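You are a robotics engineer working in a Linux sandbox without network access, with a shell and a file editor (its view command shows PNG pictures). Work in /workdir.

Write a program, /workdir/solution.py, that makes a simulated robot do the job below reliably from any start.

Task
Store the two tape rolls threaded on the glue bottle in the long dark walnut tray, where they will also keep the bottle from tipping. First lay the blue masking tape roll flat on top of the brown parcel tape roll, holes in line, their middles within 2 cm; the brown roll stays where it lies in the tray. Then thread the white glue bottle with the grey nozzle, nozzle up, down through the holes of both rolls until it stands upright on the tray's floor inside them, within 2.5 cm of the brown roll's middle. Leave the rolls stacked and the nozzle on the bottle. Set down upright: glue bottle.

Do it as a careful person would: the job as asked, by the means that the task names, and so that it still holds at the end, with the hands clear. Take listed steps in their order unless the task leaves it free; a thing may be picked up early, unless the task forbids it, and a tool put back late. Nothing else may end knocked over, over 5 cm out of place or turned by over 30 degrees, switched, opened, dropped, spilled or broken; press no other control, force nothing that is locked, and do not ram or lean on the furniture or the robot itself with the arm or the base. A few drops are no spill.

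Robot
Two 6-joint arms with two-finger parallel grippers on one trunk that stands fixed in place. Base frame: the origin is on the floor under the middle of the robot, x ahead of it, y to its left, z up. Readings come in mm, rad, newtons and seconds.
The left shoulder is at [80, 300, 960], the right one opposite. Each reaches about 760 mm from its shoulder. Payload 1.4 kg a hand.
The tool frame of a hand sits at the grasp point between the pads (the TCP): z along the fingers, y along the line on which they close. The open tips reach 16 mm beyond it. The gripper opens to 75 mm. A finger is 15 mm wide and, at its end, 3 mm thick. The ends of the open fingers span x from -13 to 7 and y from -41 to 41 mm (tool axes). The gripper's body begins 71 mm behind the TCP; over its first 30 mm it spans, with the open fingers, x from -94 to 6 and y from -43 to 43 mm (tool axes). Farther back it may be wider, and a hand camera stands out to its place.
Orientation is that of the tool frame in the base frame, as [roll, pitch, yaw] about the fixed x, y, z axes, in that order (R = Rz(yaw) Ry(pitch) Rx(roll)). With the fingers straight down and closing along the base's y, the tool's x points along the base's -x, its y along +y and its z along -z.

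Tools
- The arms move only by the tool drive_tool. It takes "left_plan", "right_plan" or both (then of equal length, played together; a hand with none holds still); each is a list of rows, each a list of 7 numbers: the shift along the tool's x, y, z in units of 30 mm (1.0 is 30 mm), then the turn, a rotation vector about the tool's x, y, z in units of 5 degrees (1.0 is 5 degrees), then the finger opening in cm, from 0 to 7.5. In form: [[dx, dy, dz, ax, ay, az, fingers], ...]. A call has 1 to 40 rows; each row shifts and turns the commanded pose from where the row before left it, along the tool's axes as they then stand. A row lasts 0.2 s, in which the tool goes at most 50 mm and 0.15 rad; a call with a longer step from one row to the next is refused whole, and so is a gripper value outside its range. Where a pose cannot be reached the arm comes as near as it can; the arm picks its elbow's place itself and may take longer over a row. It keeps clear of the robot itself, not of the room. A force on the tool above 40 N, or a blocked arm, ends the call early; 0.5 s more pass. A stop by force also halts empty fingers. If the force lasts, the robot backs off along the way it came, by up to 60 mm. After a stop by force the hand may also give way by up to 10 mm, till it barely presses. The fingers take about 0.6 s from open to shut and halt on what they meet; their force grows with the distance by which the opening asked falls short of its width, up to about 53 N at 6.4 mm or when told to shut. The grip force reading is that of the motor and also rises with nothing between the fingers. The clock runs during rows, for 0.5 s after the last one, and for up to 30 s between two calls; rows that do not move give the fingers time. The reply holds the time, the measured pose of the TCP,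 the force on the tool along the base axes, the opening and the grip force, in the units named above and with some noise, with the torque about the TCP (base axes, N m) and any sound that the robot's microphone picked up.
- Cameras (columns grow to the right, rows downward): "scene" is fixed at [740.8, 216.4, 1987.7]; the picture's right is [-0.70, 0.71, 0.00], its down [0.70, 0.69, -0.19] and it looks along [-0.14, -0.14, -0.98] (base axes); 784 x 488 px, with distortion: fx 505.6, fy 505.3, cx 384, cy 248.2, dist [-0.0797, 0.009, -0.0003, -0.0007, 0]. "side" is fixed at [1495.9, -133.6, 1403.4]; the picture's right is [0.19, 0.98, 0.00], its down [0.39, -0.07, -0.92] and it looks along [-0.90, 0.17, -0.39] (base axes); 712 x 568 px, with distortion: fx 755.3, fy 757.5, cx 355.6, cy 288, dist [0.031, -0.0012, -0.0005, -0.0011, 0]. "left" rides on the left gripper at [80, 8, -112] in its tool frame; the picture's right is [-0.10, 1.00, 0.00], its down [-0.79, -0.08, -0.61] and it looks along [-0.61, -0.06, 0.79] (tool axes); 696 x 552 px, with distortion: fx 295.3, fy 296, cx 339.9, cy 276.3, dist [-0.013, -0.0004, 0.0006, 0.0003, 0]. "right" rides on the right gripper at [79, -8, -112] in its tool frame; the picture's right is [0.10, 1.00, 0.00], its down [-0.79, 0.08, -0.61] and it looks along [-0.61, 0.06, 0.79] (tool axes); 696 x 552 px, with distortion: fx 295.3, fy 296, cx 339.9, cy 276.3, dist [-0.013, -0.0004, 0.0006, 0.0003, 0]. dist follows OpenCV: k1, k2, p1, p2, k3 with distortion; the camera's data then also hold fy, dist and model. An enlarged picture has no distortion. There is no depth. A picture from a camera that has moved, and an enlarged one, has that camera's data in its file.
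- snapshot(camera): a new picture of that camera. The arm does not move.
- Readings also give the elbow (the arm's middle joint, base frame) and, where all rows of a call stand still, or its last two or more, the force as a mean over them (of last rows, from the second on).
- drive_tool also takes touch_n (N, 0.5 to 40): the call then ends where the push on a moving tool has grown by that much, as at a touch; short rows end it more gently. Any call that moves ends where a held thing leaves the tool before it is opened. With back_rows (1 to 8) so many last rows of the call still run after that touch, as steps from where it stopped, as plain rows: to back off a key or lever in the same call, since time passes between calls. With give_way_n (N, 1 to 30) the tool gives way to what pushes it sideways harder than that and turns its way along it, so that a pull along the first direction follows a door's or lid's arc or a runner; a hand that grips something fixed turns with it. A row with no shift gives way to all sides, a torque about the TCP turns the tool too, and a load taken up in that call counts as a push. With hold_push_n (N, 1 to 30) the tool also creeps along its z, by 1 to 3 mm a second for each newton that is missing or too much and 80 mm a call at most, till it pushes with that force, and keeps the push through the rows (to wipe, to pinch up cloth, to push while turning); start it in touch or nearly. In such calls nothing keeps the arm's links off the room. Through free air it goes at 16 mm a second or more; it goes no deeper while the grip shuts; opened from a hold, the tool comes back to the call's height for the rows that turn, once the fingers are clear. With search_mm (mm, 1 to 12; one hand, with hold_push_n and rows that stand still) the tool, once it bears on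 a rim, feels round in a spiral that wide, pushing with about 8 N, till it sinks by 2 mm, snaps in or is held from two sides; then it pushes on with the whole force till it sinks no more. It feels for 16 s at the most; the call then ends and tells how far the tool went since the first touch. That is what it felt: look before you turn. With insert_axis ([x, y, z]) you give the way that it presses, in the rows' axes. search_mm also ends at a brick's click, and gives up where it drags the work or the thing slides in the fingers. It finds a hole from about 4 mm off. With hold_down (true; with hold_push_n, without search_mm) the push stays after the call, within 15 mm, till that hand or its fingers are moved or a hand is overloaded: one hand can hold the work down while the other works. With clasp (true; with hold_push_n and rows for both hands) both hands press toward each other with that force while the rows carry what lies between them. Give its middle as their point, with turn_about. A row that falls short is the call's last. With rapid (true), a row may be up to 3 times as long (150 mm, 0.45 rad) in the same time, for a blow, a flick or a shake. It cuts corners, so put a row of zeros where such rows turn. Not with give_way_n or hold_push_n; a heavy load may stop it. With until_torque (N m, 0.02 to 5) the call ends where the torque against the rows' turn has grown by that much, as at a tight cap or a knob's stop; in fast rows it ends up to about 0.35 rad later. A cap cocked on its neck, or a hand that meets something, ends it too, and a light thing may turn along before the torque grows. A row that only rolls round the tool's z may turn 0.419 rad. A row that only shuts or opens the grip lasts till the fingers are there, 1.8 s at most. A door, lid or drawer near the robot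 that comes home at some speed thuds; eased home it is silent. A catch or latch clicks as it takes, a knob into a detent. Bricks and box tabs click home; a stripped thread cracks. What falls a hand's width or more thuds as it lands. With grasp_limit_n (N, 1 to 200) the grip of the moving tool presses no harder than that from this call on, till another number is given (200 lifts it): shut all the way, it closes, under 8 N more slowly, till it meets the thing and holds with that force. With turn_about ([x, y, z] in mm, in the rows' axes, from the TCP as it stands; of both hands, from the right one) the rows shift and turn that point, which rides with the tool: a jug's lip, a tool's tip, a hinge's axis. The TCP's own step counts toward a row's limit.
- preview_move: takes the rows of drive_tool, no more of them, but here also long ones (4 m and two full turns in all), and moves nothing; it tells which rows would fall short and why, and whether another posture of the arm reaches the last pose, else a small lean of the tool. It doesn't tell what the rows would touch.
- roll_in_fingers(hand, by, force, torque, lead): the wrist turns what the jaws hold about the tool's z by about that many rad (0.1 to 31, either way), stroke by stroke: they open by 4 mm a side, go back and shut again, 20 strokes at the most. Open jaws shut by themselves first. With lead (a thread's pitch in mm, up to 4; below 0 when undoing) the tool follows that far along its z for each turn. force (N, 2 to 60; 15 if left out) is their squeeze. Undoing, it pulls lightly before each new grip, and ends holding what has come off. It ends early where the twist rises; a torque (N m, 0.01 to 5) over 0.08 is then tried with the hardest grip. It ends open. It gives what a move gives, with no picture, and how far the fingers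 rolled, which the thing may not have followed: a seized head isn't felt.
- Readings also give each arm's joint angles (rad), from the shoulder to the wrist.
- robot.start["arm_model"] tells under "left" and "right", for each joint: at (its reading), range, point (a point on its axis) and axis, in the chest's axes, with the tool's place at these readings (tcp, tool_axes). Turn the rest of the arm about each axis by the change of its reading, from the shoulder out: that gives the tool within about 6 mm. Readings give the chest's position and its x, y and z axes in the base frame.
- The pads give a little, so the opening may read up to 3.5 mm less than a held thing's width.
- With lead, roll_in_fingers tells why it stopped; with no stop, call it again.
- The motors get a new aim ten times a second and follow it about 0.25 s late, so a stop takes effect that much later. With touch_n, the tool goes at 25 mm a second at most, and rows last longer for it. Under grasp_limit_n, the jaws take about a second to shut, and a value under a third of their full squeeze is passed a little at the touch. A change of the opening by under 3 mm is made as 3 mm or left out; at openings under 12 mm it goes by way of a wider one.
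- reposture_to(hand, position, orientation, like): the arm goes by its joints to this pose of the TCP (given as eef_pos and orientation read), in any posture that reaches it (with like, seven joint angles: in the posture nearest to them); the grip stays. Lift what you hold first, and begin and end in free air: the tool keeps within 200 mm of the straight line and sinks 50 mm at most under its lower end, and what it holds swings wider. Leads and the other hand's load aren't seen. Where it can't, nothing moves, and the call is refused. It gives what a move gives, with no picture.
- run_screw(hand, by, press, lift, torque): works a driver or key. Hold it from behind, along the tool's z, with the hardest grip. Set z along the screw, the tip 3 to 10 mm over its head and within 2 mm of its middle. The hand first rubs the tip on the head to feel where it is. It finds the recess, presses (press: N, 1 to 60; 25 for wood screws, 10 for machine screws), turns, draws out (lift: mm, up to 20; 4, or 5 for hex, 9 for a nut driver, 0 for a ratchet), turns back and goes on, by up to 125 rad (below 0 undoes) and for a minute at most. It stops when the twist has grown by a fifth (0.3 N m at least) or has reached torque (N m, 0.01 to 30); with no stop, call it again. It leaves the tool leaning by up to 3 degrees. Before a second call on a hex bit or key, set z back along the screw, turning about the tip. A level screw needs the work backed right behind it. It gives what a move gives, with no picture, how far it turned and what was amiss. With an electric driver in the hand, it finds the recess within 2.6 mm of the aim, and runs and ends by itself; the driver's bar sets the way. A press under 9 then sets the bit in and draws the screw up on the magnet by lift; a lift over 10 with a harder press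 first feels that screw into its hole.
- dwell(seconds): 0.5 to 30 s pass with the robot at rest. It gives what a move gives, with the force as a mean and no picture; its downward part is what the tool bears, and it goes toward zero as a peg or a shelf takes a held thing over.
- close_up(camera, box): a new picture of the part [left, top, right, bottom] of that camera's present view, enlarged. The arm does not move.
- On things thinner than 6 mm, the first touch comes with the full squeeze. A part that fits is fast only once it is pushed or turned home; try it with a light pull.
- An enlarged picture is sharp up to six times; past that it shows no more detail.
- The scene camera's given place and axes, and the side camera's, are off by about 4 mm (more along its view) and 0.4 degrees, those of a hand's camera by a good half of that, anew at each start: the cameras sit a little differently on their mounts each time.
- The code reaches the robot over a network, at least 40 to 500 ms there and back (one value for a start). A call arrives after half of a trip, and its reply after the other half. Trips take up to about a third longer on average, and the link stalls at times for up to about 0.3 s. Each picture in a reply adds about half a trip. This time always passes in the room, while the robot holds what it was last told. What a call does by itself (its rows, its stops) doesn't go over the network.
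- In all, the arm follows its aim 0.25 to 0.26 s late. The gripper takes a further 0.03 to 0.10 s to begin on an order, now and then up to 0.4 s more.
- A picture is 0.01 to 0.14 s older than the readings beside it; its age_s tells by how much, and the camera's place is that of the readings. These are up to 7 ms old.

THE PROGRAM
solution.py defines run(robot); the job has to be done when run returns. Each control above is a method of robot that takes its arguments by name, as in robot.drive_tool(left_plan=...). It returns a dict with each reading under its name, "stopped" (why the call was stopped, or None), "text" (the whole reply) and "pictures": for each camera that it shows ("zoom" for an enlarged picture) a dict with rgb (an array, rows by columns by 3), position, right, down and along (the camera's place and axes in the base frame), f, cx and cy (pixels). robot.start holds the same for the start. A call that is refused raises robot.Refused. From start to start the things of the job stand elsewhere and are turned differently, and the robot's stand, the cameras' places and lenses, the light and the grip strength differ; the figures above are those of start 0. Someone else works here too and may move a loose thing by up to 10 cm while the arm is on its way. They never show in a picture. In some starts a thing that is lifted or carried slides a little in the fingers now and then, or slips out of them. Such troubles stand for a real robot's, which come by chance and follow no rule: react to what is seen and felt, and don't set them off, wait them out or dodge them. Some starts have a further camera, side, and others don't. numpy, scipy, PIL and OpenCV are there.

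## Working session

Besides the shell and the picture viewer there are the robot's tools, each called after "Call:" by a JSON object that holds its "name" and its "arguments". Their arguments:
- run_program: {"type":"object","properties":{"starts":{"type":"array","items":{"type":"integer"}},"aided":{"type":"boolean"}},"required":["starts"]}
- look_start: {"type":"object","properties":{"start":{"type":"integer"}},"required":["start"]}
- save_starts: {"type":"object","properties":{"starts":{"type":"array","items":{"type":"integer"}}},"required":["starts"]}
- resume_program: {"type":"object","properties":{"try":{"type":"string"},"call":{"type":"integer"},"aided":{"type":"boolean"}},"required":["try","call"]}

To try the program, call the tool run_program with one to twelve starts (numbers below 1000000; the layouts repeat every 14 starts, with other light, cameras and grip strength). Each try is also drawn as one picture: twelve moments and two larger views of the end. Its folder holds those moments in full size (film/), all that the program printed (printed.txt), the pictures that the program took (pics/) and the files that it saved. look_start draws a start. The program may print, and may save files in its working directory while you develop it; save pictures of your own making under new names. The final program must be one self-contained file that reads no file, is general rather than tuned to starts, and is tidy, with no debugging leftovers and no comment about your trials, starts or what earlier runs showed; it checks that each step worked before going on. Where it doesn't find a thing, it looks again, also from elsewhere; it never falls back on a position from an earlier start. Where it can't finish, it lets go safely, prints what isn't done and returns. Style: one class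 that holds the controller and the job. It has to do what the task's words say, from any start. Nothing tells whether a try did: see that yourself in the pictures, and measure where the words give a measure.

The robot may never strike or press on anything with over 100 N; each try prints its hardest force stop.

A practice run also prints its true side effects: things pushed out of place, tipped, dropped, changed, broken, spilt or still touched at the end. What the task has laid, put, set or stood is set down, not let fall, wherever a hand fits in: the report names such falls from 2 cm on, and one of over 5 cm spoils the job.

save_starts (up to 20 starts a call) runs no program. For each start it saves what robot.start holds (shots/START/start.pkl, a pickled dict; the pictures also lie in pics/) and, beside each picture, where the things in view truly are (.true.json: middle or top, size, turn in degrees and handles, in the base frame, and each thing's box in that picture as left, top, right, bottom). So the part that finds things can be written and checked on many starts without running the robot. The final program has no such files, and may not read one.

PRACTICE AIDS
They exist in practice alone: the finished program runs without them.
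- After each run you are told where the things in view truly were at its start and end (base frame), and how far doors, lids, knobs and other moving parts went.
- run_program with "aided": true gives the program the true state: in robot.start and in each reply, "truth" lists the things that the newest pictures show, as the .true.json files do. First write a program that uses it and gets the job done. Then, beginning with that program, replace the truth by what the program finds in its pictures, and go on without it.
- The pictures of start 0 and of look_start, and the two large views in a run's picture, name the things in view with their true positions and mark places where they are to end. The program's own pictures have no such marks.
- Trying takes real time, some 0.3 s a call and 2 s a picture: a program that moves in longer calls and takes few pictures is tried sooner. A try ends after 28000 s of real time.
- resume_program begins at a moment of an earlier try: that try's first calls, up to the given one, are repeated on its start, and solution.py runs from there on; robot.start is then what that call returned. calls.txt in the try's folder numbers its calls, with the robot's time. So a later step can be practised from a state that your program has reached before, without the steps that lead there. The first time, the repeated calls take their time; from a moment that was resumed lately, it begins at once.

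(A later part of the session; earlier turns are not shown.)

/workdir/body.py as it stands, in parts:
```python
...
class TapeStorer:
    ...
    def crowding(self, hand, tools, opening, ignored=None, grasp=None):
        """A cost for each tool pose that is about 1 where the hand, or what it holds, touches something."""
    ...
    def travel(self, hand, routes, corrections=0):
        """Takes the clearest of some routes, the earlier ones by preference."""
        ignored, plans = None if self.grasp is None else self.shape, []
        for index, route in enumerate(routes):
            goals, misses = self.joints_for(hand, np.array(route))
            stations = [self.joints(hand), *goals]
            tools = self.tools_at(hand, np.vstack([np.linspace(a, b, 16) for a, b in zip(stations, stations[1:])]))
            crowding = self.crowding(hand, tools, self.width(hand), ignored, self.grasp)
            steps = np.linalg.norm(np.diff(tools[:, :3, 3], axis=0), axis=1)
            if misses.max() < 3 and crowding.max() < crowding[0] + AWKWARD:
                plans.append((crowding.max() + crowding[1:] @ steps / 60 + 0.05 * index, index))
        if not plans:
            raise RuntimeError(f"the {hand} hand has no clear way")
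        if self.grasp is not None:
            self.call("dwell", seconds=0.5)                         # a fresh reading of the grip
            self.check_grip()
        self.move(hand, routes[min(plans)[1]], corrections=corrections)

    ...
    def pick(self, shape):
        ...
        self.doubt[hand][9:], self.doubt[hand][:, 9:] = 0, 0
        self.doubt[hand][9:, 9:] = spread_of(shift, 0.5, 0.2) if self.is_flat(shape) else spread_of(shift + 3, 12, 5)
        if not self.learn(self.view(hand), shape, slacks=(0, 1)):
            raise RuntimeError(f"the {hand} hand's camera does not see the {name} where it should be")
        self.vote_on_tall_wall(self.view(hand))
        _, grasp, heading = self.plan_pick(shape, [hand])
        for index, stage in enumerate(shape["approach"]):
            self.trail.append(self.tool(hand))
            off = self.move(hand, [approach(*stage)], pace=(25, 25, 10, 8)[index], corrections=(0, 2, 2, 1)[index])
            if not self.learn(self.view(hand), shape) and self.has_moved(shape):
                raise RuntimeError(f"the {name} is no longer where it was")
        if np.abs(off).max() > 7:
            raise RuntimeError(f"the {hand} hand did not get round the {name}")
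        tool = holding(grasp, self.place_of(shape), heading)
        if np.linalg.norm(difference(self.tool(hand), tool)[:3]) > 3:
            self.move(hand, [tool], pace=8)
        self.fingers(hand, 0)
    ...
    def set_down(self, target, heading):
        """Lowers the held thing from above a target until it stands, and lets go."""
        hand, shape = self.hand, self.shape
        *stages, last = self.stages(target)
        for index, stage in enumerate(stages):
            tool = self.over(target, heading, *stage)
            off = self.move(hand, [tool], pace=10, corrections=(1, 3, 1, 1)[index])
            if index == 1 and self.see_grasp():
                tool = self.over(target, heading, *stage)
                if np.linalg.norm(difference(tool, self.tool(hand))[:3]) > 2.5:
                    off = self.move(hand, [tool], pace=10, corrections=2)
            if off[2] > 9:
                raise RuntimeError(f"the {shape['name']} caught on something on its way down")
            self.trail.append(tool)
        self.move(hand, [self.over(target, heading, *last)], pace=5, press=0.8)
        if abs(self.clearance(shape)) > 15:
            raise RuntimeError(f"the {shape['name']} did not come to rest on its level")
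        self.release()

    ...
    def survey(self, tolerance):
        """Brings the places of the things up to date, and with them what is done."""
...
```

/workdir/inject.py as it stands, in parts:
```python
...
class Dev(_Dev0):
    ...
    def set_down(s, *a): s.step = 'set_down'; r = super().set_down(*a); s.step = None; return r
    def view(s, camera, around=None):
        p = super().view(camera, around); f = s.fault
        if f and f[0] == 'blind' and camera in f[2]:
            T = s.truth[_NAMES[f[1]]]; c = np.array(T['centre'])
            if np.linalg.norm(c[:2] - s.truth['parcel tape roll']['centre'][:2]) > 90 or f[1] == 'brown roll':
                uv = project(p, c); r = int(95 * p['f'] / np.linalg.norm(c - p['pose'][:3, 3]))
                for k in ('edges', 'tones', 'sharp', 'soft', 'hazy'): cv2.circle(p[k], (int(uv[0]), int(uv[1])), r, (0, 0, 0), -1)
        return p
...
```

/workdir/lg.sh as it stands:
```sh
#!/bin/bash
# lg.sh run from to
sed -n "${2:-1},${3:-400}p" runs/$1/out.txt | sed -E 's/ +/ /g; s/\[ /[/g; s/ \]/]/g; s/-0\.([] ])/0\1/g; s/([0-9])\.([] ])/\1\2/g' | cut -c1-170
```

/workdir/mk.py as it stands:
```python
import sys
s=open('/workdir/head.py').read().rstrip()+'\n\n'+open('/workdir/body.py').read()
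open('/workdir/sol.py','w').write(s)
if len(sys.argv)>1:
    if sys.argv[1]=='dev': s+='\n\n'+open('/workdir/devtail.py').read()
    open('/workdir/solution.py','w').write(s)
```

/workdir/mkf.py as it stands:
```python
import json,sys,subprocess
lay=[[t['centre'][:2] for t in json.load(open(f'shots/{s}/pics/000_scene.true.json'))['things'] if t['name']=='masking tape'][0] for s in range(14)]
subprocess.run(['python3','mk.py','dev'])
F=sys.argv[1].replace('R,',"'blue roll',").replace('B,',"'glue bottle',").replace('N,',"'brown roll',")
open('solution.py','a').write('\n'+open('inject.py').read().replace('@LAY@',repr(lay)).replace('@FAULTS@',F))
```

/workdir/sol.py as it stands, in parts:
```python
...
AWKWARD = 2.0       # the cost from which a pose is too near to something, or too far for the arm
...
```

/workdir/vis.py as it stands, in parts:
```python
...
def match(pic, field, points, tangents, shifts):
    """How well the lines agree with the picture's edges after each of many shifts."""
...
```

Call:
{"name": "run_program", "arguments": {"starts": [32,33,34,35,36,37,38,39,40,41,42,43], "aided": true}}

```text
start 32: the program ran to its end; ended at 116 s after 89 calls; force stops 0; side effects: none; picture: runs/018_start32/film.png
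truly, at the start (base frame, mm): masking tape middle [578.0, 301.0, 872.0], turned -107.0 degrees; parcel tape roll middle [658.0, 82.0, 890.0], turned 0.0 degrees; glue bottle middle [616.0, -72.0, 934.0], turned -136.0 degrees; walnut tray middle [758.0, 82.0, 909.0], turned 0.0 degrees; thin lath middle [564.0, -372.0, 866.0], turned 5.0 degrees; fibreboard offcut middle [561.0, -250.0, 884.0], turned 66.0 degrees; short plank middle [602.0, -188.0, 871.0], turned 0.0 degrees; spruce slat middle [602.0, -420.0, 865.0], turned 13.0 degrees; stained rail middle [652.0, -328.0, 871.0], turned 0.0 degrees; inner runner rail middle [645.0, -370.0, 892.0], slid to 0.0 (shut 0.0, open 140.0); drawer runner middle [646.0, -370.0, 891.0], turned -21.0 degrees; tapered strip middle [608.0, -480.0, 869.0], turned 6.0 degrees; glue nozzle cap middle [616.0, -72.0, 1016.0], turned -136.0 degrees; clipped box side middle [763.0, -528.0, 902.0], turned -3.0 degrees
truly, at the end (base frame, mm): masking tape middle [657.0, 82.0, 926.0], turned -142.0 degrees; parcel tape roll middle [658.0, 82.0, 890.0], turned 0.0 degrees; glue bottle middle [660.0, 85.0, 940.0], turned 168.0 degrees; walnut tray middle [758.0, 82.0, 908.0], turned 0.0 degrees; thin lath middle [564.0, -372.0, 866.0], turned 5.0 degrees; fibreboard offcut middle [561.0, -250.0, 884.0], turned 66.0 degrees; short plank middle [602.0, -188.0, 871.0], turned 0.0 degrees; spruce slat middle [602.0, -420.0, 865.0], turned 13.0 degrees; stained rail middle [652.0, -328.0, 871.0], turned 0.0 degrees; inner runner rail middle [645.0, -370.0, 892.0], slid to 0.0 (shut 0.0, open 140.0); drawer runner middle [646.0, -370.0, 891.0], turned -21.0 degrees; tapered strip middle [608.0, -480.0, 869.0], turned 6.0 degrees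; squat block middle [735.0, -400.0, 873.0], turned 90.0 degrees; glue nozzle cap middle [660.0, 85.0, 1022.0], turned 168.0 degrees; clipped box side middle [763.0, -528.0, 902.0], turned -3.0 degrees
truly, parts that move: inner runner rail slides from 0 (shut) to 140 (open) mm: 0 at the start, 0 to 0 on the way, 0 at the end
Done: standing the glue bottle inside them. cpu 32

start 33: the program ran to its end; ended at 229 s after 157 calls; force stops 0; side effects: none; picture: runs/018_start33/film.png
truly, at the start (base frame, mm): masking tape middle [504.0, 238.0, 872.0], turned -160.0 degrees; parcel tape roll middle [658.0, 32.0, 890.0], turned 0.0 degrees; glue bottle middle [664.0, -134.0, 934.0], turned -13.0 degrees; walnut tray middle [758.0, 32.0, 909.0], turned 0.0 degrees; fibreboard offcut middle [561.0, -300.0, 884.0], turned 66.0 degrees; thin lath middle [564.0, -422.0, 866.0], turned 5.0 degrees; short plank middle [602.0, -238.0, 871.0], turned 0.0 degrees; spruce slat middle [602.0, -470.0, 865.0], turned 13.0 degrees; stained rail middle [652.0, -378.0, 871.0], turned 0.0 degrees; inner runner rail middle [645.0, -420.0, 892.0], slid to 0.0 (shut 0.0, open 140.0); drawer runner middle [646.0, -420.0, 891.0], turned -21.0 degrees; tapered strip middle [608.0, -530.0, 869.0], turned 6.0 degrees; glue nozzle cap middle [664.0, -134.0, 1016.0], turned -13.0 degrees; squat block middle [735.0, -450.0, 873.0], turned 90.0 degrees; pine block middle [810.0, -473.0, 883.0], turned 0.0 degrees
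truly, at the end (base frame, mm): masking tape middle [654.0, 34.0, 926.0], turned 156.0 degrees; parcel tape roll middle [658.0, 32.0, 890.0], turned 0.0 degrees; glue bottle middle [661.0, 35.0, 940.0], turned 29.0 degrees; walnut tray middle [758.0, 32.0, 908.0], turned 0.0 degrees; fibreboard offcut middle [561.0, -300.0, 884.0], turned 66.0 degrees; thin lath middle [564.0, -422.0, 866.0], turned 5.0 degrees; short plank middle [602.0, -238.0, 871.0], turned 0.0 degrees; spruce slat middle [602.0, -470.0, 865.0], turned 13.0 degrees; stained rail middle [652.0, -378.0, 871.0], turned 0.0 degrees; inner runner rail middle [645.0, -420.0, 892.0], slid to 0.0 (shut 0.0, open 140.0); drawer runner middle [646.0, -420.0, 891.0], turned -21.0 degrees; tapered strip middle [608.0, -530.0, 869.0], turned 6.0 degrees; glue nozzle cap middle [661.0, 35.0, 1022.0], turned 29.0 degrees; squat block middle [735.0, -450.0, 873.0], turned 90.0 degrees
truly, parts that move: inner runner rail slides from 0 (shut) to 140 (open) mm: 0 at the start, 0 to 0 on the way, 0 at the end
Backing out: stopped in row 5 (left hand): the held thing left the tool; the commanded pos
Backing out: stopped in row 4 (left hand): the held thing left the tool; the commanded pos
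Backing out: stopped in row 4 (left hand): the held thing left the tool; the commanded pos
Done: standing the glue bottle inside them. cpu 55

start 34: the program ran to its end; ended at 160 s after 123 calls; force stops 0; side effects: none; picture: runs/018_start34/film.png
truly, at the start (base frame, mm): masking tape middle [574.0, 257.0, 872.0], turned 2.0 degrees; parcel tape roll middle [658.0, 32.0, 890.0], turned 0.0 degrees; glue bottle middle [699.0, -131.0, 934.0], turned 133.0 degrees; walnut tray middle [758.0, 32.0, 909.0], turned 0.0 degrees; fibreboard offcut middle [561.0, -300.0, 884.0], turned 66.0 degrees; thin lath middle [564.0, -422.0, 866.0], turned 5.0 degrees; short plank middle [602.0, -238.0, 871.0], turned 0.0 degrees; spruce slat middle [602.0, -470.0, 865.0], turned 13.0 degrees; stained rail middle [652.0, -378.0, 871.0], turned 0.0 degrees; inner runner rail middle [645.0, -420.0, 892.0], slid to 0.0 (shut 0.0, open 140.0); drawer runner middle [646.0, -420.0, 891.0], turned -21.0 degrees; tapered strip middle [608.0, -530.0, 869.0], turned 6.0 degrees; squat block middle [735.0, -450.0, 873.0], turned 90.0 degrees; glue nozzle cap middle [699.0, -131.0, 1016.0], turned 133.0 degrees; pine block middle [810.0, -473.0, 883.0], turned 0.0 degrees
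truly, at the end (base frame, mm): masking tape middle [656.0, 33.0, 926.0], turned -39.0 degrees; parcel tape roll middle [658.0, 32.0, 890.0], turned 0.0 degrees; glue bottle middle [661.0, 34.0, 940.0], turned 140.0 degrees; walnut tray middle [758.0, 32.0, 908.0], turned 0.0 degrees; fibreboard offcut middle [561.0, -300.0, 884.0], turned 66.0 degrees; thin lath middle [564.0, -422.0, 866.0], turned 5.0 degrees; short plank middle [602.0, -238.0, 871.0], turned 0.0 degrees; spruce slat middle [602.0, -470.0, 865.0], turned 13.0 degrees; stained rail middle [652.0, -378.0, 871.0], turned 0.0 degrees; inner runner rail middle [645.0, -420.0, 892.0], slid to 0.0 (shut 0.0, open 140.0); drawer runner middle [646.0, -420.0, 891.0], turned -21.0 degrees; tapered strip middle [608.0, -530.0, 869.0], turned 6.0 degrees; glue nozzle cap middle [661.0, 34.0, 1022.0], turned 140.0 degrees
truly, parts that move: inner runner rail slides from 0 (shut) to 140 (open) mm: 0 at the start, 0 to 0 on the way, 0 at the end
Backing out: stopped in row 6 (right hand): the held thing left the tool; the commanded po
Done: standing the glue bottle inside them. cpu 43

start 35: the program ran to its end; ended at 149 s after 115 calls; force stops 0; side effects: none; picture: runs/018_start35/film.png
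truly, at the start (base frame, mm): masking tape middle [548.0, 234.0, 872.0], turned 3.0 degrees; parcel tape roll middle [658.0, 32.0, 890.0], turned 0.0 degrees; glue bottle middle [805.0, -238.0, 934.0], turned -79.0 degrees; walnut tray middle [758.0, 32.0, 909.0], turned 0.0 degrees; fibreboard offcut middle [561.0, -300.0, 884.0], turned 66.0 degrees; thin lath middle [564.0, -422.0, 866.0], turned 5.0 degrees; short plank middle [602.0, -238.0, 871.0], turned 0.0 degrees; spruce slat middle [602.0, -470.0, 865.0], turned 13.0 degrees; stained rail middle [652.0, -378.0, 871.0], turned 0.0 degrees; inner runner rail middle [645.0, -420.0, 892.0], slid to 0.0 (shut 0.0, open 140.0); drawer runner middle [646.0, -420.0, 891.0], turned -21.0 degrees; tapered strip middle [608.0, -530.0, 869.0], turned 6.0 degrees; squat block middle [735.0, -450.0, 873.0], turned 90.0 degrees; glue nozzle cap middle [805.0, -238.0, 1016.0], turned -79.0 degrees; pine block middle [810.0, -473.0, 883.0], turned 0.0 degrees
truly, at the end (base frame, mm): masking tape middle [658.0, 32.0, 926.0], turned -43.0 degrees; parcel tape roll middle [658.0, 32.0, 890.0], turned 0.0 degrees; glue bottle middle [657.0, 31.0, 940.0], turned -13.0 degrees; walnut tray middle [758.0, 32.0, 908.0], turned 0.0 degrees; fibreboard offcut middle [561.0, -300.0, 884.0], turned 66.0 degrees; thin lath middle [564.0, -422.0, 866.0], turned 5.0 degrees; short plank middle [602.0, -238.0, 871.0], turned 0.0 degrees; spruce slat middle [602.0, -470.0, 865.0], turned 13.0 degrees; stained rail middle [652.0, -378.0, 871.0], turned 0.0 degrees; inner runner rail middle [645.0, -420.0, 892.0], slid to 0.0 (shut 0.0, open 140.0); drawer runner middle [646.0, -420.0, 891.0], turned -21.0 degrees; tapered strip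 middle [608.0, -530.0, 869.0], turned 6.0 degrees; glue nozzle cap middle [657.0, 31.0, 1022.0], turned -13.0 degrees
truly, parts that move: inner runner rail slides from 0 (shut) to 140 (open) mm: 0 at the start, 0 to 0 on the way, 0 at the end
Backing out: the glue bottle has slipped.
Done: standing the glue bottle inside them. cpu 36

start 36: the program ran to its end; ended at 112 s after 89 calls; force stops 0; side effects: none; picture: runs/018_start36/film.png
truly, at the start (base frame, mm): masking tape middle [600.0, 306.0, 872.0], turned -5.0 degrees; parcel tape roll middle [658.0, 32.0, 890.0], turned 0.0 degrees; glue bottle middle [600.0, -134.0, 934.0], turned 5.0 degrees; walnut tray middle [758.0, 32.0, 909.0], turned 0.0 degrees; fibreboard offcut middle [561.0, -300.0, 884.0], turned 66.0 degrees; thin lath middle [564.0, -422.0, 866.0], turned 5.0 degrees; short plank middle [602.0, -238.0, 871.0], turned 0.0 degrees; spruce slat middle [602.0, -470.0, 865.0], turned 13.0 degrees; stained rail middle [652.0, -378.0, 871.0], turned 0.0 degrees; inner runner rail middle [645.0, -420.0, 892.0], slid to 0.0 (shut 0.0, open 140.0); drawer runner middle [646.0, -420.0, 891.0], turned -21.0 degrees; glue nozzle cap middle [600.0, -134.0, 1016.0], turned 5.0 degrees; tapered strip middle [608.0, -530.0, 869.0], turned 6.0 degrees; squat block middle [735.0, -450.0, 873.0], turned 90.0 degrees
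truly, at the end (base frame, mm): masking tape middle [658.0, 33.0, 926.0], turned -74.0 degrees; parcel tape roll middle [658.0, 32.0, 890.0], turned 0.0 degrees; glue bottle middle [660.0, 32.0, 940.0], turned 41.0 degrees; walnut tray middle [758.0, 32.0, 908.0], turned 0.0 degrees; fibreboard offcut middle [561.0, -300.0, 884.0], turned 66.0 degrees; thin lath middle [564.0, -422.0, 866.0], turned 5.0 degrees; short plank middle [602.0, -238.0, 871.0], turned 0.0 degrees; spruce slat middle [602.0, -470.0, 865.0], turned 13.0 degrees; stained rail middle [652.0, -378.0, 871.0], turned 0.0 degrees; inner runner rail middle [645.0, -420.0, 892.0], slid to 0.0 (shut 0.0, open 140.0); drawer runner middle [646.0, -420.0, 891.0], turned -21.0 degrees; tapered strip middle [608.0, -530.0, 869.0], turned 6.0 degrees; glue nozzle cap middle [660.0, 32.0, 1022.0], turned 41.0 degrees
truly, parts that move: inner runner rail slides from 0 (shut) to 140 (open) mm: 0 at the start, 0 to 0 on the way, 0 at the end
Done: standing the glue bottle inside them. cpu 32

start 37: the program ran to its end; ended at 136 s after 91 calls; force stops 0; side effects: none; picture: runs/018_start37/film.png
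truly, at the start (base frame, mm): masking tape middle [568.0, 278.0, 872.0], turned -104.0 degrees; parcel tape roll middle [658.0, 32.0, 890.0], turned 0.0 degrees; glue bottle middle [614.0, -128.0, 934.0], turned -107.0 degrees; walnut tray middle [758.0, 32.0, 909.0], turned 0.0 degrees; fibreboard offcut middle [561.0, -300.0, 884.0], turned 66.0 degrees; thin lath middle [564.0, -422.0, 866.0], turned 5.0 degrees; short plank middle [602.0, -238.0, 871.0], turned 0.0 degrees; spruce slat middle [602.0, -470.0, 865.0], turned 13.0 degrees; stained rail middle [652.0, -378.0, 871.0], turned 0.0 degrees; inner runner rail middle [645.0, -420.0, 892.0], slid to 0.0 (shut 0.0, open 140.0); drawer runner middle [646.0, -420.0, 891.0], turned -21.0 degrees; glue nozzle cap middle [614.0, -128.0, 1016.0], turned -107.0 degrees; tapered strip middle [608.0, -530.0, 869.0], turned 6.0 degrees; squat block middle [735.0, -450.0, 873.0], turned 90.0 degrees
truly, at the end (base frame, mm): masking tape middle [658.0, 35.0, 926.0], turned -175.0 degrees; parcel tape roll middle [658.0, 32.0, 890.0], turned 0.0 degrees; glue bottle middle [660.0, 33.0, 940.0], turned -68.0 degrees; walnut tray middle [758.0, 32.0, 908.0], turned 0.0 degrees; fibreboard offcut middle [561.0, -300.0, 884.0], turned 66.0 degrees; thin lath middle [564.0, -422.0, 866.0], turned 5.0 degrees; short plank middle [602.0, -238.0, 871.0], turned 0.0 degrees; spruce slat middle [602.0, -470.0, 865.0], turned 13.0 degrees; stained rail middle [652.0, -378.0, 871.0], turned 0.0 degrees; tapered strip middle [608.0, -530.0, 869.0], turned 6.0 degrees; glue nozzle cap middle [660.0, 33.0, 1022.0], turned -68.0 degrees
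truly, parts that move: inner runner rail slides from 0 (shut) to 140 (open) mm: 0 at the start, 0 to 0 on the way, 0 at the end
Done: standing the glue bottle inside them. cpu 35

start 38: the program ran to its end; ended at 155 s after 111 calls; force stops 0; side effects: none; picture: runs/018_start38/film.png
truly, at the start (base frame, mm): masking tape middle [593.0, 278.0, 872.0], turned -171.0 degrees; parcel tape roll middle [658.0, 82.0, 890.0], turned 0.0 degrees; glue bottle middle [655.0, -86.0, 934.0], turned -80.0 degrees; walnut tray middle [758.0, 82.0, 909.0], turned 0.0 degrees; thin lath middle [564.0, -372.0, 866.0], turned 5.0 degrees; fibreboard offcut middle [561.0, -250.0, 884.0], turned 66.0 degrees; short plank middle [602.0, -188.0, 871.0], turned 0.0 degrees; spruce slat middle [602.0, -420.0, 865.0], turned 13.0 degrees; stained rail middle [652.0, -328.0, 871.0], turned 0.0 degrees; inner runner rail middle [645.0, -370.0, 892.0], slid to 0.0 (shut 0.0, open 140.0); drawer runner middle [646.0, -370.0, 891.0], turned -21.0 degrees; tapered strip middle [608.0, -480.0, 869.0], turned 6.0 degrees; glue nozzle cap middle [655.0, -86.0, 1016.0], turned -80.0 degrees; clipped box side middle [763.0, -528.0, 902.0], turned -3.0 degrees
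truly, at the end (base frame, mm): masking tape middle [658.0, 79.0, 926.0], turned 131.0 degrees; parcel tape roll middle [658.0, 82.0, 890.0], turned 0.0 degrees; glue bottle middle [658.0, 83.0, 940.0], turned -135.0 degrees; walnut tray middle [758.0, 82.0, 908.0], turned 0.0 degrees; thin lath middle [564.0, -372.0, 866.0], turned 5.0 degrees; fibreboard offcut middle [561.0, -250.0, 884.0], turned 66.0 degrees; short plank middle [602.0, -188.0, 871.0], turned 0.0 degrees; spruce slat middle [602.0, -420.0, 865.0], turned 13.0 degrees; stained rail middle [652.0, -328.0, 871.0], turned 0.0 degrees; inner runner rail middle [645.0, -370.0, 892.0], slid to 0.0 (shut 0.0, open 140.0); drawer runner middle [646.0, -370.0, 891.0], turned -21.0 degrees; tapered strip middle [608.0, -480.0, 869.0], turned 6.0 degrees; squat block middle [735.0, -400.0, 873.0], turned 90.0 degrees; glue nozzle cap middle [658.0, 83.0, 1022.0], turned -135.0 degrees; clipped box side middle [763.0, -528.0, 902.0], turned -3.0 degrees
truly, parts that move: inner runner rail slides from 0 (shut) to 140 (open) mm: 0 at the start, 0 to 0 on the way, 0 at the end
Backing out: the blue roll is no longer where it was.
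Done: standing the glue bottle inside them. cpu 40

start 39: the program ran to its end; ended at 142 s after 91 calls; force stops 0; side effects: none; picture: runs/018_start39/film.png
truly, at the start (base frame, mm): masking tape middle [579.0, 264.0, 872.0], turned 150.0 degrees; parcel tape roll middle [658.0, 32.0, 890.0], turned 0.0 degrees; glue bottle middle [690.0, -137.0, 934.0], turned 70.0 degrees; walnut tray middle [758.0, 32.0, 909.0], turned 0.0 degrees; fibreboard offcut middle [561.0, -300.0, 884.0], turned 66.0 degrees; thin lath middle [564.0, -422.0, 866.0], turned 5.0 degrees; short plank middle [602.0, -238.0, 871.0], turned 0.0 degrees; spruce slat middle [602.0, -470.0, 865.0], turned 13.0 degrees; stained rail middle [652.0, -378.0, 871.0], turned 0.0 degrees; inner runner rail middle [645.0, -420.0, 892.0], slid to 0.0 (shut 0.0, open 140.0); drawer runner middle [646.0, -420.0, 891.0], turned -21.0 degrees; tapered strip middle [608.0, -530.0, 869.0], turned 6.0 degrees; glue nozzle cap middle [690.0, -137.0, 1016.0], turned 70.0 degrees; squat block middle [735.0, -450.0, 873.0], turned 90.0 degrees; pine block middle [810.0, -473.0, 883.0], turned 0.0 degrees
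truly, at the end (base frame, mm): masking tape middle [658.0, 36.0, 926.0], turned 84.0 degrees; parcel tape roll middle [658.0, 32.0, 890.0], turned 0.0 degrees; glue bottle middle [658.0, 36.0, 940.0], turned 67.0 degrees; walnut tray middle [758.0, 32.0, 908.0], turned 0.0 degrees; fibreboard offcut middle [561.0, -300.0, 884.0], turned 66.0 degrees; thin lath middle [564.0, -422.0, 866.0], turned 5.0 degrees; short plank middle [602.0, -238.0, 871.0], turned 0.0 degrees; spruce slat middle [602.0, -470.0, 865.0], turned 13.0 degrees; stained rail middle [652.0, -378.0, 871.0], turned 0.0 degrees; inner runner rail middle [645.0, -420.0, 892.0], slid to 0.0 (shut 0.0, open 140.0); drawer runner middle [646.0, -420.0, 891.0], turned -21.0 degrees; tapered strip middle [608.0, -530.0, 869.0], turned 6.0 degrees; glue nozzle cap middle [658.0, 36.0, 1022.0], turned 67.0 degrees
truly, parts that move: inner runner rail slides from 0 (shut) to 140 (open) mm: 0 at the start, 0 to 0 on the way, 0 at the end
Done: standing the glue bottle inside them. cpu 32

start 40: the program ran to its end; ended at 152 s after 97 calls; force stops 0; side effects: none; picture: runs/018_start40/film.png
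truly, at the start (base frame, mm): masking tape middle [602.0, 298.0, 872.0], turned -77.0 degrees; parcel tape roll middle [658.0, 82.0, 890.0], turned 0.0 degrees; glue bottle middle [625.0, -65.0, 934.0], turned -73.0 degrees; walnut tray middle [758.0, 82.0, 909.0], turned 0.0 degrees; thin lath middle [564.0, -372.0, 866.0], turned 5.0 degrees; fibreboard offcut middle [561.0, -250.0, 884.0], turned 66.0 degrees; spruce slat middle [602.0, -420.0, 865.0], turned 13.0 degrees; short plank middle [602.0, -188.0, 871.0], turned 0.0 degrees; inner runner rail middle [645.0, -370.0, 892.0], slid to 0.0 (shut 0.0, open 140.0); stained rail middle [652.0, -328.0, 871.0], turned 0.0 degrees; drawer runner middle [646.0, -370.0, 891.0], turned -21.0 degrees; tapered strip middle [608.0, -480.0, 869.0], turned 6.0 degrees; glue nozzle cap middle [625.0, -65.0, 1016.0], turned -73.0 degrees; clipped box side middle [763.0, -528.0, 902.0], turned -3.0 degrees
truly, at the end (base frame, mm): masking tape middle [663.0, 82.0, 926.0], turned -135.0 degrees; parcel tape roll middle [658.0, 82.0, 890.0], turned 0.0 degrees; glue bottle middle [663.0, 83.0, 940.0], turned -128.0 degrees; walnut tray middle [758.0, 82.0, 908.0], turned 0.0 degrees; thin lath middle [564.0, -372.0, 866.0], turned 5.0 degrees; fibreboard offcut middle [561.0, -250.0, 884.0], turned 66.0 degrees; spruce slat middle [602.0, -420.0, 865.0], turned 13.0 degrees; short plank middle [602.0, -188.0, 871.0], turned 0.0 degrees; inner runner rail middle [645.0, -370.0, 892.0], slid to 0.0 (shut 0.0, open 140.0); stained rail middle [652.0, -328.0, 871.0], turned 0.0 degrees; drawer runner middle [646.0, -370.0, 891.0], turned -21.0 degrees; tapered strip middle [608.0, -480.0, 869.0], turned 6.0 degrees;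 glue nozzle cap middle [663.0, 83.0, 1022.0], turned -128.0 degrees; pine block middle [810.0, -423.0, 883.0], turned 0.0 degrees; clipped box side middle [763.0, -528.0, 902.0], turned -3.0 degrees
truly, parts that move: inner runner rail slides from 0 (shut) to 140 (open) mm: 0 at the start, 0 to 0 on the way, 0 at the end
Done: standing the glue bottle inside them. cpu 32

start 41: the program ran to its end; ended at 120 s after 92 calls; force stops 0; side effects: none; picture: runs/018_start41/film.png
truly, at the start (base frame, mm): masking tape middle [532.0, 277.0, 872.0], turned -56.0 degrees; parcel tape roll middle [658.0, 32.0, 890.0], turned 0.0 degrees; glue bottle middle [655.0, -118.0, 934.0], turned -73.0 degrees; walnut tray middle [758.0, 32.0, 909.0], turned 0.0 degrees; fibreboard offcut middle [561.0, -300.0, 884.0], turned 66.0 degrees; thin lath middle [564.0, -422.0, 866.0], turned 5.0 degrees; short plank middle [602.0, -238.0, 871.0], turned 0.0 degrees; spruce slat middle [602.0, -470.0, 865.0], turned 13.0 degrees; stained rail middle [652.0, -378.0, 871.0], turned 0.0 degrees; inner runner rail middle [645.0, -420.0, 892.0], slid to 0.0 (shut 0.0, open 140.0); drawer runner middle [646.0, -420.0, 891.0], turned -21.0 degrees; tapered strip middle [608.0, -530.0, 869.0], turned 6.0 degrees; glue nozzle cap middle [655.0, -118.0, 1016.0], turned -73.0 degrees; squat block middle [735.0, -450.0, 873.0], turned 90.0 degrees; pine block middle [810.0, -473.0, 883.0], turned 0.0 degrees
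truly, at the end (base frame, mm): masking tape middle [657.0, 34.0, 926.0], turned -124.0 degrees; parcel tape roll middle [658.0, 32.0, 890.0], turned 0.0 degrees; glue bottle middle [660.0, 32.0, 940.0], turned -58.0 degrees; walnut tray middle [758.0, 32.0, 908.0], turned 0.0 degrees; fibreboard offcut middle [561.0, -300.0, 884.0], turned 66.0 degrees; thin lath middle [564.0, -422.0, 866.0], turned 5.0 degrees; short plank middle [602.0, -238.0, 871.0], turned 0.0 degrees; spruce slat middle [602.0, -470.0, 865.0], turned 13.0 degrees; stained rail middle [652.0, -378.0, 871.0], turned 0.0 degrees; tapered strip middle [608.0, -530.0, 869.0], turned 6.0 degrees; glue nozzle cap middle [660.0, 32.0, 1022.0], turned -58.0 degrees
truly, parts that move: inner runner rail slides from 0 (shut) to 140 (open) mm: 0 at the start, 0 to 0 on the way, 0 at the end
Done: standing the glue bottle inside them. cpu 31

start 42: the program ran to its end; ended at 159 s after 109 calls; force stops 0; side effects: none; picture: runs/018_start42/film.png
truly, at the start (base frame, mm): masking tape middle [540.0, 316.0, 872.0], turned 53.0 degrees; parcel tape roll middle [658.0, 82.0, 890.0], turned 0.0 degrees; glue bottle middle [623.0, -67.0, 934.0], turned 106.0 degrees; walnut tray middle [758.0, 82.0, 909.0], turned 0.0 degrees; thin lath middle [564.0, -372.0, 866.0], turned 5.0 degrees; fibreboard offcut middle [561.0, -250.0, 884.0], turned 66.0 degrees; short plank middle [602.0, -188.0, 871.0], turned 0.0 degrees; spruce slat middle [602.0, -420.0, 865.0], turned 13.0 degrees; stained rail middle [652.0, -328.0, 871.0], turned 0.0 degrees; inner runner rail middle [645.0, -370.0, 892.0], slid to 0.0 (shut 0.0, open 140.0); drawer runner middle [646.0, -370.0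, 891.0], turned -21.0 degrees; tapered strip middle [608.0, -480.0, 869.0], turned 6.0 degrees; glue nozzle cap middle [623.0, -67.0, 1016.0], turned 106.0 degrees; clipped box side middle [763.0, -528.0, 902.0], turned -3.0 degrees
truly, at the end (base frame, mm): masking tape middle [659.0, 83.0, 926.0], turned 6.0 degrees; parcel tape roll middle [658.0, 82.0, 890.0], turned 0.0 degrees; glue bottle middle [653.0, 77.0, 940.0], turned 103.0 degrees; walnut tray middle [758.0, 82.0, 908.0], turned 0.0 degrees; thin lath middle [564.0, -372.0, 866.0], turned 5.0 degrees; fibreboard offcut middle [561.0, -250.0, 884.0], turned 66.0 degrees; short plank middle [602.0, -188.0, 871.0], turned 0.0 degrees; spruce slat middle [602.0, -420.0, 865.0], turned 13.0 degrees; stained rail middle [652.0, -328.0, 871.0], turned 0.0 degrees; inner runner rail middle [645.0, -370.0, 892.0], slid to 0.0 (shut 0.0, open 140.0); drawer runner middle [646.0, -370.0, 891.0], turned -21.0 degrees; tapered strip middle [608.0, -480.0, 869.0], turned 6.0 degrees; squat block middle [735.0, -400.0, 873.0], turned 90.0 degrees; glue nozzle cap middle [653.0, 77.0, 1022.0], turned 103.0 degrees; clipped box side middle [763.0, -528.0, 902.0], turned -3.0 degrees
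truly, parts that move: inner runner rail slides from 0 (shut) to 140 (open) mm: 0 at the start, 0 to 0 on the way, 0 at the end
Backing out: the left hand did not get round the glue bottle.
Done: standing the glue bottle inside them. cpu 39

start 43: the program ran to its end; ended at 121 s after 92 calls; force stops 0; side effects: none; picture: runs/018_start43/film.png
truly, at the start (base frame, mm): masking tape middle [556.0, 258.0, 872.0], turned 83.0 degrees; parcel tape roll middle [658.0, 32.0, 890.0], turned 0.0 degrees; glue bottle middle [642.0, -124.0, 934.0], turned 17.0 degrees; walnut tray middle [758.0, 32.0, 909.0], turned 0.0 degrees; fibreboard offcut middle [561.0, -300.0, 884.0], turned 66.0 degrees; thin lath middle [564.0, -422.0, 866.0], turned 5.0 degrees; short plank middle [602.0, -238.0, 871.0], turned 0.0 degrees; spruce slat middle [602.0, -470.0, 865.0], turned 13.0 degrees; stained rail middle [652.0, -378.0, 871.0], turned 0.0 degrees; inner runner rail middle [645.0, -420.0, 892.0], slid to 0.0 (shut 0.0, open 140.0); drawer runner middle [646.0, -420.0, 891.0], turned -21.0 degrees; glue nozzle cap middle [642.0, -124.0, 1016.0], turned 17.0 degrees; tapered strip middle [608.0, -530.0, 869.0], turned 6.0 degrees; squat block middle [735.0, -450.0, 873.0], turned 90.0 degrees; pine block middle [810.0, -473.0, 883.0], turned 0.0 degrees
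truly, at the end (base frame, mm): masking tape middle [658.0, 33.0, 926.0], turned 20.0 degrees; parcel tape roll middle [658.0, 32.0, 890.0], turned 0.0 degrees; glue bottle middle [661.0, 34.0, 940.0], turned 53.0 degrees; walnut tray middle [758.0, 32.0, 908.0], turned 0.0 degrees; fibreboard offcut middle [561.0, -300.0, 884.0], turned 66.0 degrees; thin lath middle [564.0, -422.0, 866.0], turned 5.0 degrees; short plank middle [602.0, -238.0, 871.0], turned 0.0 degrees; spruce slat middle [602.0, -470.0, 865.0], turned 13.0 degrees; stained rail middle [652.0, -378.0, 871.0], turned 0.0 degrees; inner runner rail middle [645.0, -420.0, 892.0], slid to 0.0 (shut 0.0, open 140.0); drawer runner middle [646.0, -420.0, 891.0], turned -21.0 degrees; tapered strip middle [608.0, -530.0, 869.0], turned 6.0 degrees; glue nozzle cap middle [661.0, 34.0, 1022.0], turned 53.0 degrees; squat block middle [735.0, -450.0, 873.0], turned 90.0 degrees
truly, parts that move: inner runner rail slides from 0 (shut) to 140 (open) mm: 0 at the start, 0 to 0 on the way, 0 at the end
Done: standing the glue bottle inside them. cpu 34
```

```bash
cd /workdir; cat runs/018_*/out.txt | grep "routes" | python3 -c "
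import sys,numpy as np
R=[]
for l in sys.stdin:
    w=l.split(); c=np.array([[float(x) for x in t.split('/')] for t in w[2:]]); k=c[:,1].argmin(); R.append((w[1],*c[k],len(c)))
for kind in ('held','empty'):
    X=np.array([r[1:4] for r in R if r[0]==kind]); print(kind,len(X),'start',np.percentile(X[:,0],[50,90,100]),'best max',np.percentile(X[:,1],[50,90,100]),'end',np.percentile(X[:,2],[50,90,100]))
    print(X[np.argsort(-X[:,1])[:6]].tolist())
"; grep -h "routes held" runs/018_start3[25]/out.txt;  n=$(grep -n "did not get round" runs/018_start42/out.txt | cut -d: -f1); ./lg.sh 018_start42 $((n-26)) $((n+32)) | grep -v -E "learn|regain|tray" | cut -c1-150
```

```text
held 38 start [0.  0.1 0.2] best max [0.  0.1 0.2] end [0.  0.1 0.1]
[[0.2, 0.2, 0.0], [0.0, 0.1, 0.1], [0.0, 0.1, 0.1], [0.0, 0.1, 0.1], [0.0, 0.1, 0.1], [0.0, 0.1, 0.1]]
empty 62 start [0.  0.1 0.1] best max [0.  0.1 0.1] end [0. 0. 0.]
[[0.1, 0.1, 0.0], [0.1, 0.1, 0.0], [0.1, 0.1, 0.0], [0.1, 0.1, 0.0], [0.1, 0.1, 0.0], [0.1, 0.1, 0.0]]
  routes held 0.0/3.7/0.0 0.0/0.1/0.0 0.0/0.0/0.0 0.0/0.0/0.0 0.0/0.0/0.0
  routes held 0.0/5.8/0.0 0.0/1.7/0.0 0.0/0.1/0.0 0.0/0.1/0.0 0.0/0.0/0.0
  routes held 0.0/0.0/0.0 0.0/0.0/0.0 0.0/0.0/0.0 0.0/0.0/0.0 0.0/0.0/0.0
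  routes held 0.0/5.0/0.1 0.0/0.1/0.1 0.0/0.1/0.1 0.0/0.1/0.1 0.0/57.9/0.1
  routes held 0.0/3.0/0.1 0.0/0.3/0.1 0.0/0.1/0.1 0.0/0.1/0.1 0.0/0.1/0.1
  routes held 0.0/2.8/0.1 0.0/0.3/0.1 0.0/0.1/0.1 0.0/0.1/0.1 0.0/0.1/0.1
  routes held 0.1/0.1/0.0 0.1/0.1/0.0 0.1/0.1/0.0 0.1/0.1/0.0 0.1/0.1/0.0
 fit023 scene glue bottle score 0.79 tw [-0.1 0 0] [0 0 0] at [624.2 -75.8 860] vs truth [1.2 -8.8 0] tilt 0.0/0
 fit024 scene glue bottle score 0.80 tw [-1.1 -0.3 -7] [-0.3 0.1 0] at [625.4 -76.9 868] vs truth [2.5 -9.5 8] tilt 0.3/0
pick c44 t54 ['glue bottle']
 plan left tilt 68 tcp [0 0 106] heading -64.0
 via [[339.0, 300.0, 980.0], [446.0, 184.0, 989.0]]
 c45 t63 move left [554 68 1026] h-64 tilt68 calls 1 off [0.2 -0.8 -0.9] rot [0 0 0] F [-9.8 1.8 -3] gap 68.0
 routes empty 0.0/0.0/0.0 0.0/0.0/0.0 0.0/0.0/0.0
has_moved c45 t63 ['glue bottle']
 fit025 scene glue bottle score 0.79 tw [0.1 0.1 0] [0 0 0] at [624.2 -75.8 860] vs truth [1.2 -8.8 0] tilt 0.0/0
 fit026 left glue bottle score 0.44 tw [-2.5 0.4 -2.4] [0.1 0.4 -0.1] at [621.7 -75.4 857.6] vs truth [-0.9 -8.6 -2.4] tilt 0.4/0
 plan left tilt 55 tcp [0 0 106] heading -40.0
 c49 t68 move left [501.5 27 1026] h-40 tilt55 calls 1 off [-1 0.9 -2.8] rot [0.1 0.5 -0.2] F [0.8 0.5 -1.1] gap 68.0
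 fit029 left glue bottle score 0.45 tw [0.1 -1.5 1.6] [-0.3 -0.1 0] at [624.2 -77.4 861.5] vs truth [1 -10 1.5] tilt 0.3/0
 c52 t71 move left [570.3 -30.9 1001] h-40 tilt55 calls 2 off [0.2 0 -0.6] rot [-0.1 -0.2 0] F [-6.9 4 -2.4] gap 68.0
 fit030 left glue bottle score 0.46 tw [-0.4 0 0] [0 0.1 0] at [623.6 -75.8 860] vs truth [0.7 -8.8 0] tilt 0.1/0
 c56 t76 move left [623.9 -75.8 986] h-40 tilt58 calls 3 off [-0.5 0.9 -4.4] rot [0.3 0.4 0.1] F [14.9 -8.6 2.4] gap 68.0
 fit031 left glue bottle score 0.47 tw [0.7 -0.2 2] [-0.1 -0.1 0] at [624.6 -76 862] vs truth [1.5 -9 2] tilt 0.1/0
 c59 t80 move left [624 -75.9 966] h-40 tilt55 calls 2 off [-0.2 1.2 -9.2] rot [0.5 0.9 0.2] F [6.6 -4.6 -0.6] gap 68.0
 fit032 left glue bottle score 0.43 tw [0.6 0.6 -0.3] [0 0 0.1] at [624.6 -75.3 859.7] vs truth [1.6 -8.3 -0.3] tilt 0.0/0
Backing out: the left hand did not get round the glue bottle.
withdraw c60 t80 []
retrace c60 t80 []
 via [[623.0, -75.0, 980.0], [571.0, -31.0, 1000.0], [501.0, 29.0, 1022.0]]
 c61 t85 move left [555.3 66.9 1026.8] h-64 tilt68 calls 1 off [0.9 0.5 0.4] rot [0.1 -0.3 0.3] F [-3.6 0.8 -0.7] gap 68.0
park c61 t85 []
 via [[556.0, 67.0, 1027.0], [448.0, 184.0, 989.0]]
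 c62 t89 move left [340 299.8 950] h-0 tilt15 calls 1 off [-2.7 0.9 0.2] rot [-0.1 0.1 0.1] F [-2.4 -1 -1.7] gap 68.0
 routes empty 0.0/0.0/0.0 0.0/0.0/0.0 0.0/0.0/0.0
survey c62 t89 []
find c62 t89 ['blue roll']
 fit033 scene blue roll score 0.95 tw [0 0 0] [0 0 0] at [660.5 74 914] vs truth [1.5 -9 0.5] tilt 0.0/0
find c63 t89 ['glue bottle']
 fit034 scene glue bottle score 0.79 tw [0.2 0.1 0] [0 0 0] at [624.2 -75.8 860] vs truth [1.2 -8.8 0] tilt 0.0/0
 fit035 scene glue bottle score 0.79 tw [-0.8 -0.2 -6.5] [-0.3 0.1 0] at [625.5 -76.9 868.5] vs truth [2.6 -9.5 8.5] tilt 0.3/0
pick c64 t89 ['glue bottle']
 plan left tilt 68 tcp [0 0 106] heading -64.0
 via [[337.0, 301.0, 980.0], [446.0, 184.0, 988.0]]
 c65 t98 move left [554.1 68 1026] h-64 tilt68 calls 1 off [0.3 1.5 -1.3] rot [0.3 0 0.1] F [-8.4 0.6 -3] gap 68.0
 routes empty 0.0/0.0/0.0 0.0/0.0/0.0 0.0/0.0/0.0
has_moved c65 t98 ['glue bottle']
 fit036 scene glue bottle score 0.79 tw [0 0 0] [0 0 0] at [624.2 -75.8 860] vs truth [1.2 -8.8 0] tilt 0.0/0
 fit037 left glue bottle score 0.46 tw [-1.4 0.9 -2.9] [0.2 0.4 0.1] at [622.8 -74.9 857.1] vs truth [0.3 -8.1 -2.9] tilt 0.4/0
 plan left tilt 68 tcp [0 0 106] heading -64.0
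 c69 t102 move left [554.1 68 1026] h-64 tilt68 calls 1 off [0.3 0.9 1] rot [-0.1 0.1 0.1] F [2.3 -0.3 1] gap 68.0
 fit040 left glue bottle score 0.47 tw [0.1 0.1 0.2] [0 0 0] at [624.2 -75.7 860.2] vs truth [1.2 -8.7 0.2] tilt 0.1/0
 c71 t104 move left [593.5 -12.9 1001] h-64 tilt68 calls 1 off [1 -0.9 0.2] rot [0.1 0 0] F [0.5 1.3 -0.4] gap 68.0
 fit041 left glue bottle score 0.50 tw [0.3 -0.2 0] [0 0 0] at [624.4 -76 860] vs truth [1.4 -9 0] tilt 0.0/0
```

```bash
cd /workdir && python3 - <<'EOF'
import glob,re,numpy as np
np.set_printoptions(precision=1,suppress=True,linewidth=200)
R=[];D=[]
for f in sorted(glob.glob('runs/01[235678]_*/out.txt')):
    if '016_start6' in f or '016_start8' in f or '017_start8' in f: continue
    L=open(f).read().split('\n'); mode=None
    for l in L:
        if l.startswith('pick'): mode='pick'; name=l.split("'")[1]; mv=[]
        elif l.startswith('set_down'): mode='down'; mv=[]
        elif l.startswith(('Backing','release')) and mode=='down': D.append((f,name,mv)); mode=None
        elif mode and ' move ' in l and 'off' in l:
            off=np.array(re.search(r'off \[(.*?)\]',l).group(1).split(),float); mv.append((l.split()[3],int(re.search(r'calls (\d+)',l).group(1)),off))
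        elif mode=='pick' and ('fingers' in l): R.append((f,name,mv)); mode=None
for name,k in (('blue roll',3),('glue bottle',4)):
    for hand in ('left','right'):
        X=np.array([r[2][k][2] for r in R if r[1]==name and len(r[2])>k and r[2][0][0]==hand])
        if len(X): print(name,hand,len(X),'z',np.percentile(X[:,2],[0,5,50,95,100]),'xy',np.percentile(np.abs(X[:,:2]).max(1),[50,95,100]))
for name in ('blue roll','glue bottle'):
    for hand in ('left','right'):
        M=[d[2] for d in D if d[1]==name and d[2] and d[2][0][0]==hand]
        if not M: continue
        for k in (0,1,-3,-2,-1):
            X=np.array([m[k][2] for m in M if len(m)>=3]); print('down',name,hand,k,len(X),'z',np.percentile(X[:,2],[0,5,50,95,100]),'xy',np.percentile(np.linalg.norm(X[:,:2],axis=1),[50,95,100]))
EOF
```

```text
blue roll left 57 z [-1.8 -1.3  0.1  1.6  3.1] xy [0.8 2.  2.3]
glue bottle left 15 z [-5.  -3.9 -0.8  2.8  3.9] xy [0.9 2.3 2.4]
glue bottle right 38 z [-2.2 -1.7 -0.5  1.7  3.4] xy [0.7 1.5 2.7]
down blue roll left 0 43 z [-10.4  -5.8  -1.2   4.5   8.1] xy [0.9 2.4 3.3]
down blue roll left 1 43 z [-7.2 -3.2  0.3  4.   7.7] xy [0.8 2.3 3.2]
down blue roll left -3 43 z [-10.4  -6.9  -0.5   7.6   8.1] xy [0.9 3.  3.3]
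down blue roll left -2 43 z [-4.9 -2.2  0.1  1.9  7.5] xy [0.8 1.6 2.5]
down blue roll left -1 43 z [-2.5  1.6  3.2  4.9  5.1] xy [1.1 2.4 3.4]
down glue bottle left 0 13 z [-3.2 -2.1  0.1  2.3  3. ] xy [0.6 1.6 1.8]
down glue bottle left 1 13 z [-4.9 -4.4 -0.8  1.5  2.1] xy [1.  1.3 1.4]
down glue bottle left -3 13 z [-3.7 -3.6  0.   3.5  4.2] xy [0.9 1.6 1.7]
down glue bottle left -2 13 z [-6.5 -4.2  0.3  1.7  2.2] xy [0.9 1.8 2.3]
down glue bottle left -1 13 z [0.5 1.  2.6 5.2 5.4] xy [1.1 2.6 3. ]
down glue bottle right 0 29 z [-5.5 -4.3 -0.1  3.5  5.9] xy [1.1 1.9 2.2]
down glue bottle right 1 29 z [-4.5 -3.  -0.5  1.7  2.3] xy [0.8 1.4 1.5]
down glue bottle right -3 29 z [-10.3  -5.    0.6   4.8   8.1] xy [1.1 2.3 2.6]
down glue bottle right -2 29 z [-8.  -4.1  0.5  3.9  4.9] xy [0.9 1.8 1.9]
down glue bottle right -1 29 z [-0.2  3.8  6.   7.8 10.9] xy [1.5 2.7 3.2]
```

```bash
cd /workdir && for f in runs/01[235678]_*/out.txt; do python3 - $f <<'EOF'
import sys,re
L=open(sys.argv[1]).read().split('\n')
if '016_start6' in sys.argv[1] or '016_start8' in sys.argv[1]: sys.exit()
step=None
for i,l in enumerate(L):
    if re.match(r'(pick|carry|set_down|line_up) ',l): step=l.split()[0]; 
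    if l.startswith('pick'): name=l.split("'")[1]
    if l.startswith('Backing') and ('slipped' in l or 'left the tool' in l or 'not held' in l) and not any('Injected' in x for x in L[i-3:i]):
        g=[x for x in L[i:i+25] if x.strip().startswith('grasp')]
        print(sys.argv[1][5:-8],name,step,l[13:45],'|',re.sub(' +',' ',g[0])[7:70] if g else '')
EOF
done
```

```text
012_start4 blue roll pick the left arm was stopped (stoppe | False gap 0.0 tilt 44 r 42 h 17 clear 41 vs truth [ 5.8 17.3 42
012_start4 glue bottle pick the left arm was stopped (stoppe | True gap 5.8 tilt 72 r 9 h 169 clear -0 vs truth [ 1.1 13.1 -0.
013_start13 glue bottle pick stopped in row 7 (right hand): t | True gap 9.4 tilt 76 r 7 h 165 clear -0 vs truth [1.6 1.4 0. ] 
013_start6 blue roll pick stopped in row 6 (left hand): th | False gap 0.0 tilt 48 r 47 h 21 clear 41 vs truth [-12.7 9.7 42
013_start6 glue bottle pick stopped in row 8 (right hand): t | True gap 8.0 tilt 76 r 2 h 166 clear 1 vs truth [-3.9 7.4 0.7] 
013_start9 glue bottle pick stopped in row 7 (right hand): t | True gap 9.3 tilt 78 r 2 h 169 clear 0 vs truth [11.4 2.5 0.8] 
013_start9 glue bottle pick stopped in row 6 (right hand): t | True gap 7.2 tilt 81 r 6 h 171 clear 1 vs truth [12.3 3.6 1.2] 
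015_start1 blue roll carry stopped in row 9 (left hand): th | False gap 0.0 tilt 48 r 46 h 21 clear 120 vs truth [ -3. -78.7 
016_start0 blue roll carry the blue roll has slipped. | True gap 0.0 tilt 45 r 46 h 56 clear 1 vs truth [6.1 3. 1.7] le
016_start0 blue roll pick stopped in row 4 (left hand): th | False gap 0.0 tilt 44 r 46 h 21 clear 42 vs truth [10.2 4.1 43.
018_start33 blue roll pick stopped in row 5 (left hand): th | False gap 0.0 tilt 45 r 47 h 19 clear 40 vs truth [ 9.9 8.6 42.
018_start33 blue roll pick stopped in row 4 (left hand): th | False gap 0.0 tilt 46 r 47 h 20 clear 38 vs truth [-2.9 13.9 39
018_start33 blue roll pick stopped in row 4 (left hand): th | False gap 0.0 tilt 47 r 47 h 21 clear 41 vs truth [ 6.2 10. 42.
018_start34 glue bottle carry stopped in row 6 (right hand): t | False gap 0.0 tilt 73 r 3 h 103 clear 165 vs truth [ -6.6 -2.4 
018_start35 glue bottle carry the glue bottle has slipped. | True gap 27.7 tilt 85 r 7 h 146 clear 2 vs truth [-5. 3.5 2.1] 
```

```bash
cd /workdir && python3 - <<'EOF'
b=open('body.py').read()
def rep(s,a,c):
    assert s.count(a)==1,(s.count(a),a); return s.replace(a,c)
b=rep(b,'crowding.max() < crowding[0] + AWKWARD','crowding.max() < crowding[[0, -1]].max() + 1')
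b=rep(b,'corrections=(0, 2, 2, 1)[index]','corrections=(0, 2, 2, 2)[index]')
b=rep(b,'if off[2] > 9:','if off[2] > 12:')
open('body.py','w').write(b)
s=open('inject.py').read()
s=rep(s,'''    def view(s, camera''','''    def survey(s, *a, **k):
        super().survey(*a, **k)
        if s.fault and s.fault[0] == 'unstack' and s.threaded: s.fault = None; s.stacked = False
    def view(s, camera''')
open('inject.py','w').write(s)
EOF
python3 mkf.py "{8:('unstack',), 7:('unstack',), 0:('unstack',), 3:('blind',B,('scene','side')), 9:('raise',B,'set_down',1,0.5)}"
```

```text
(no output)
```

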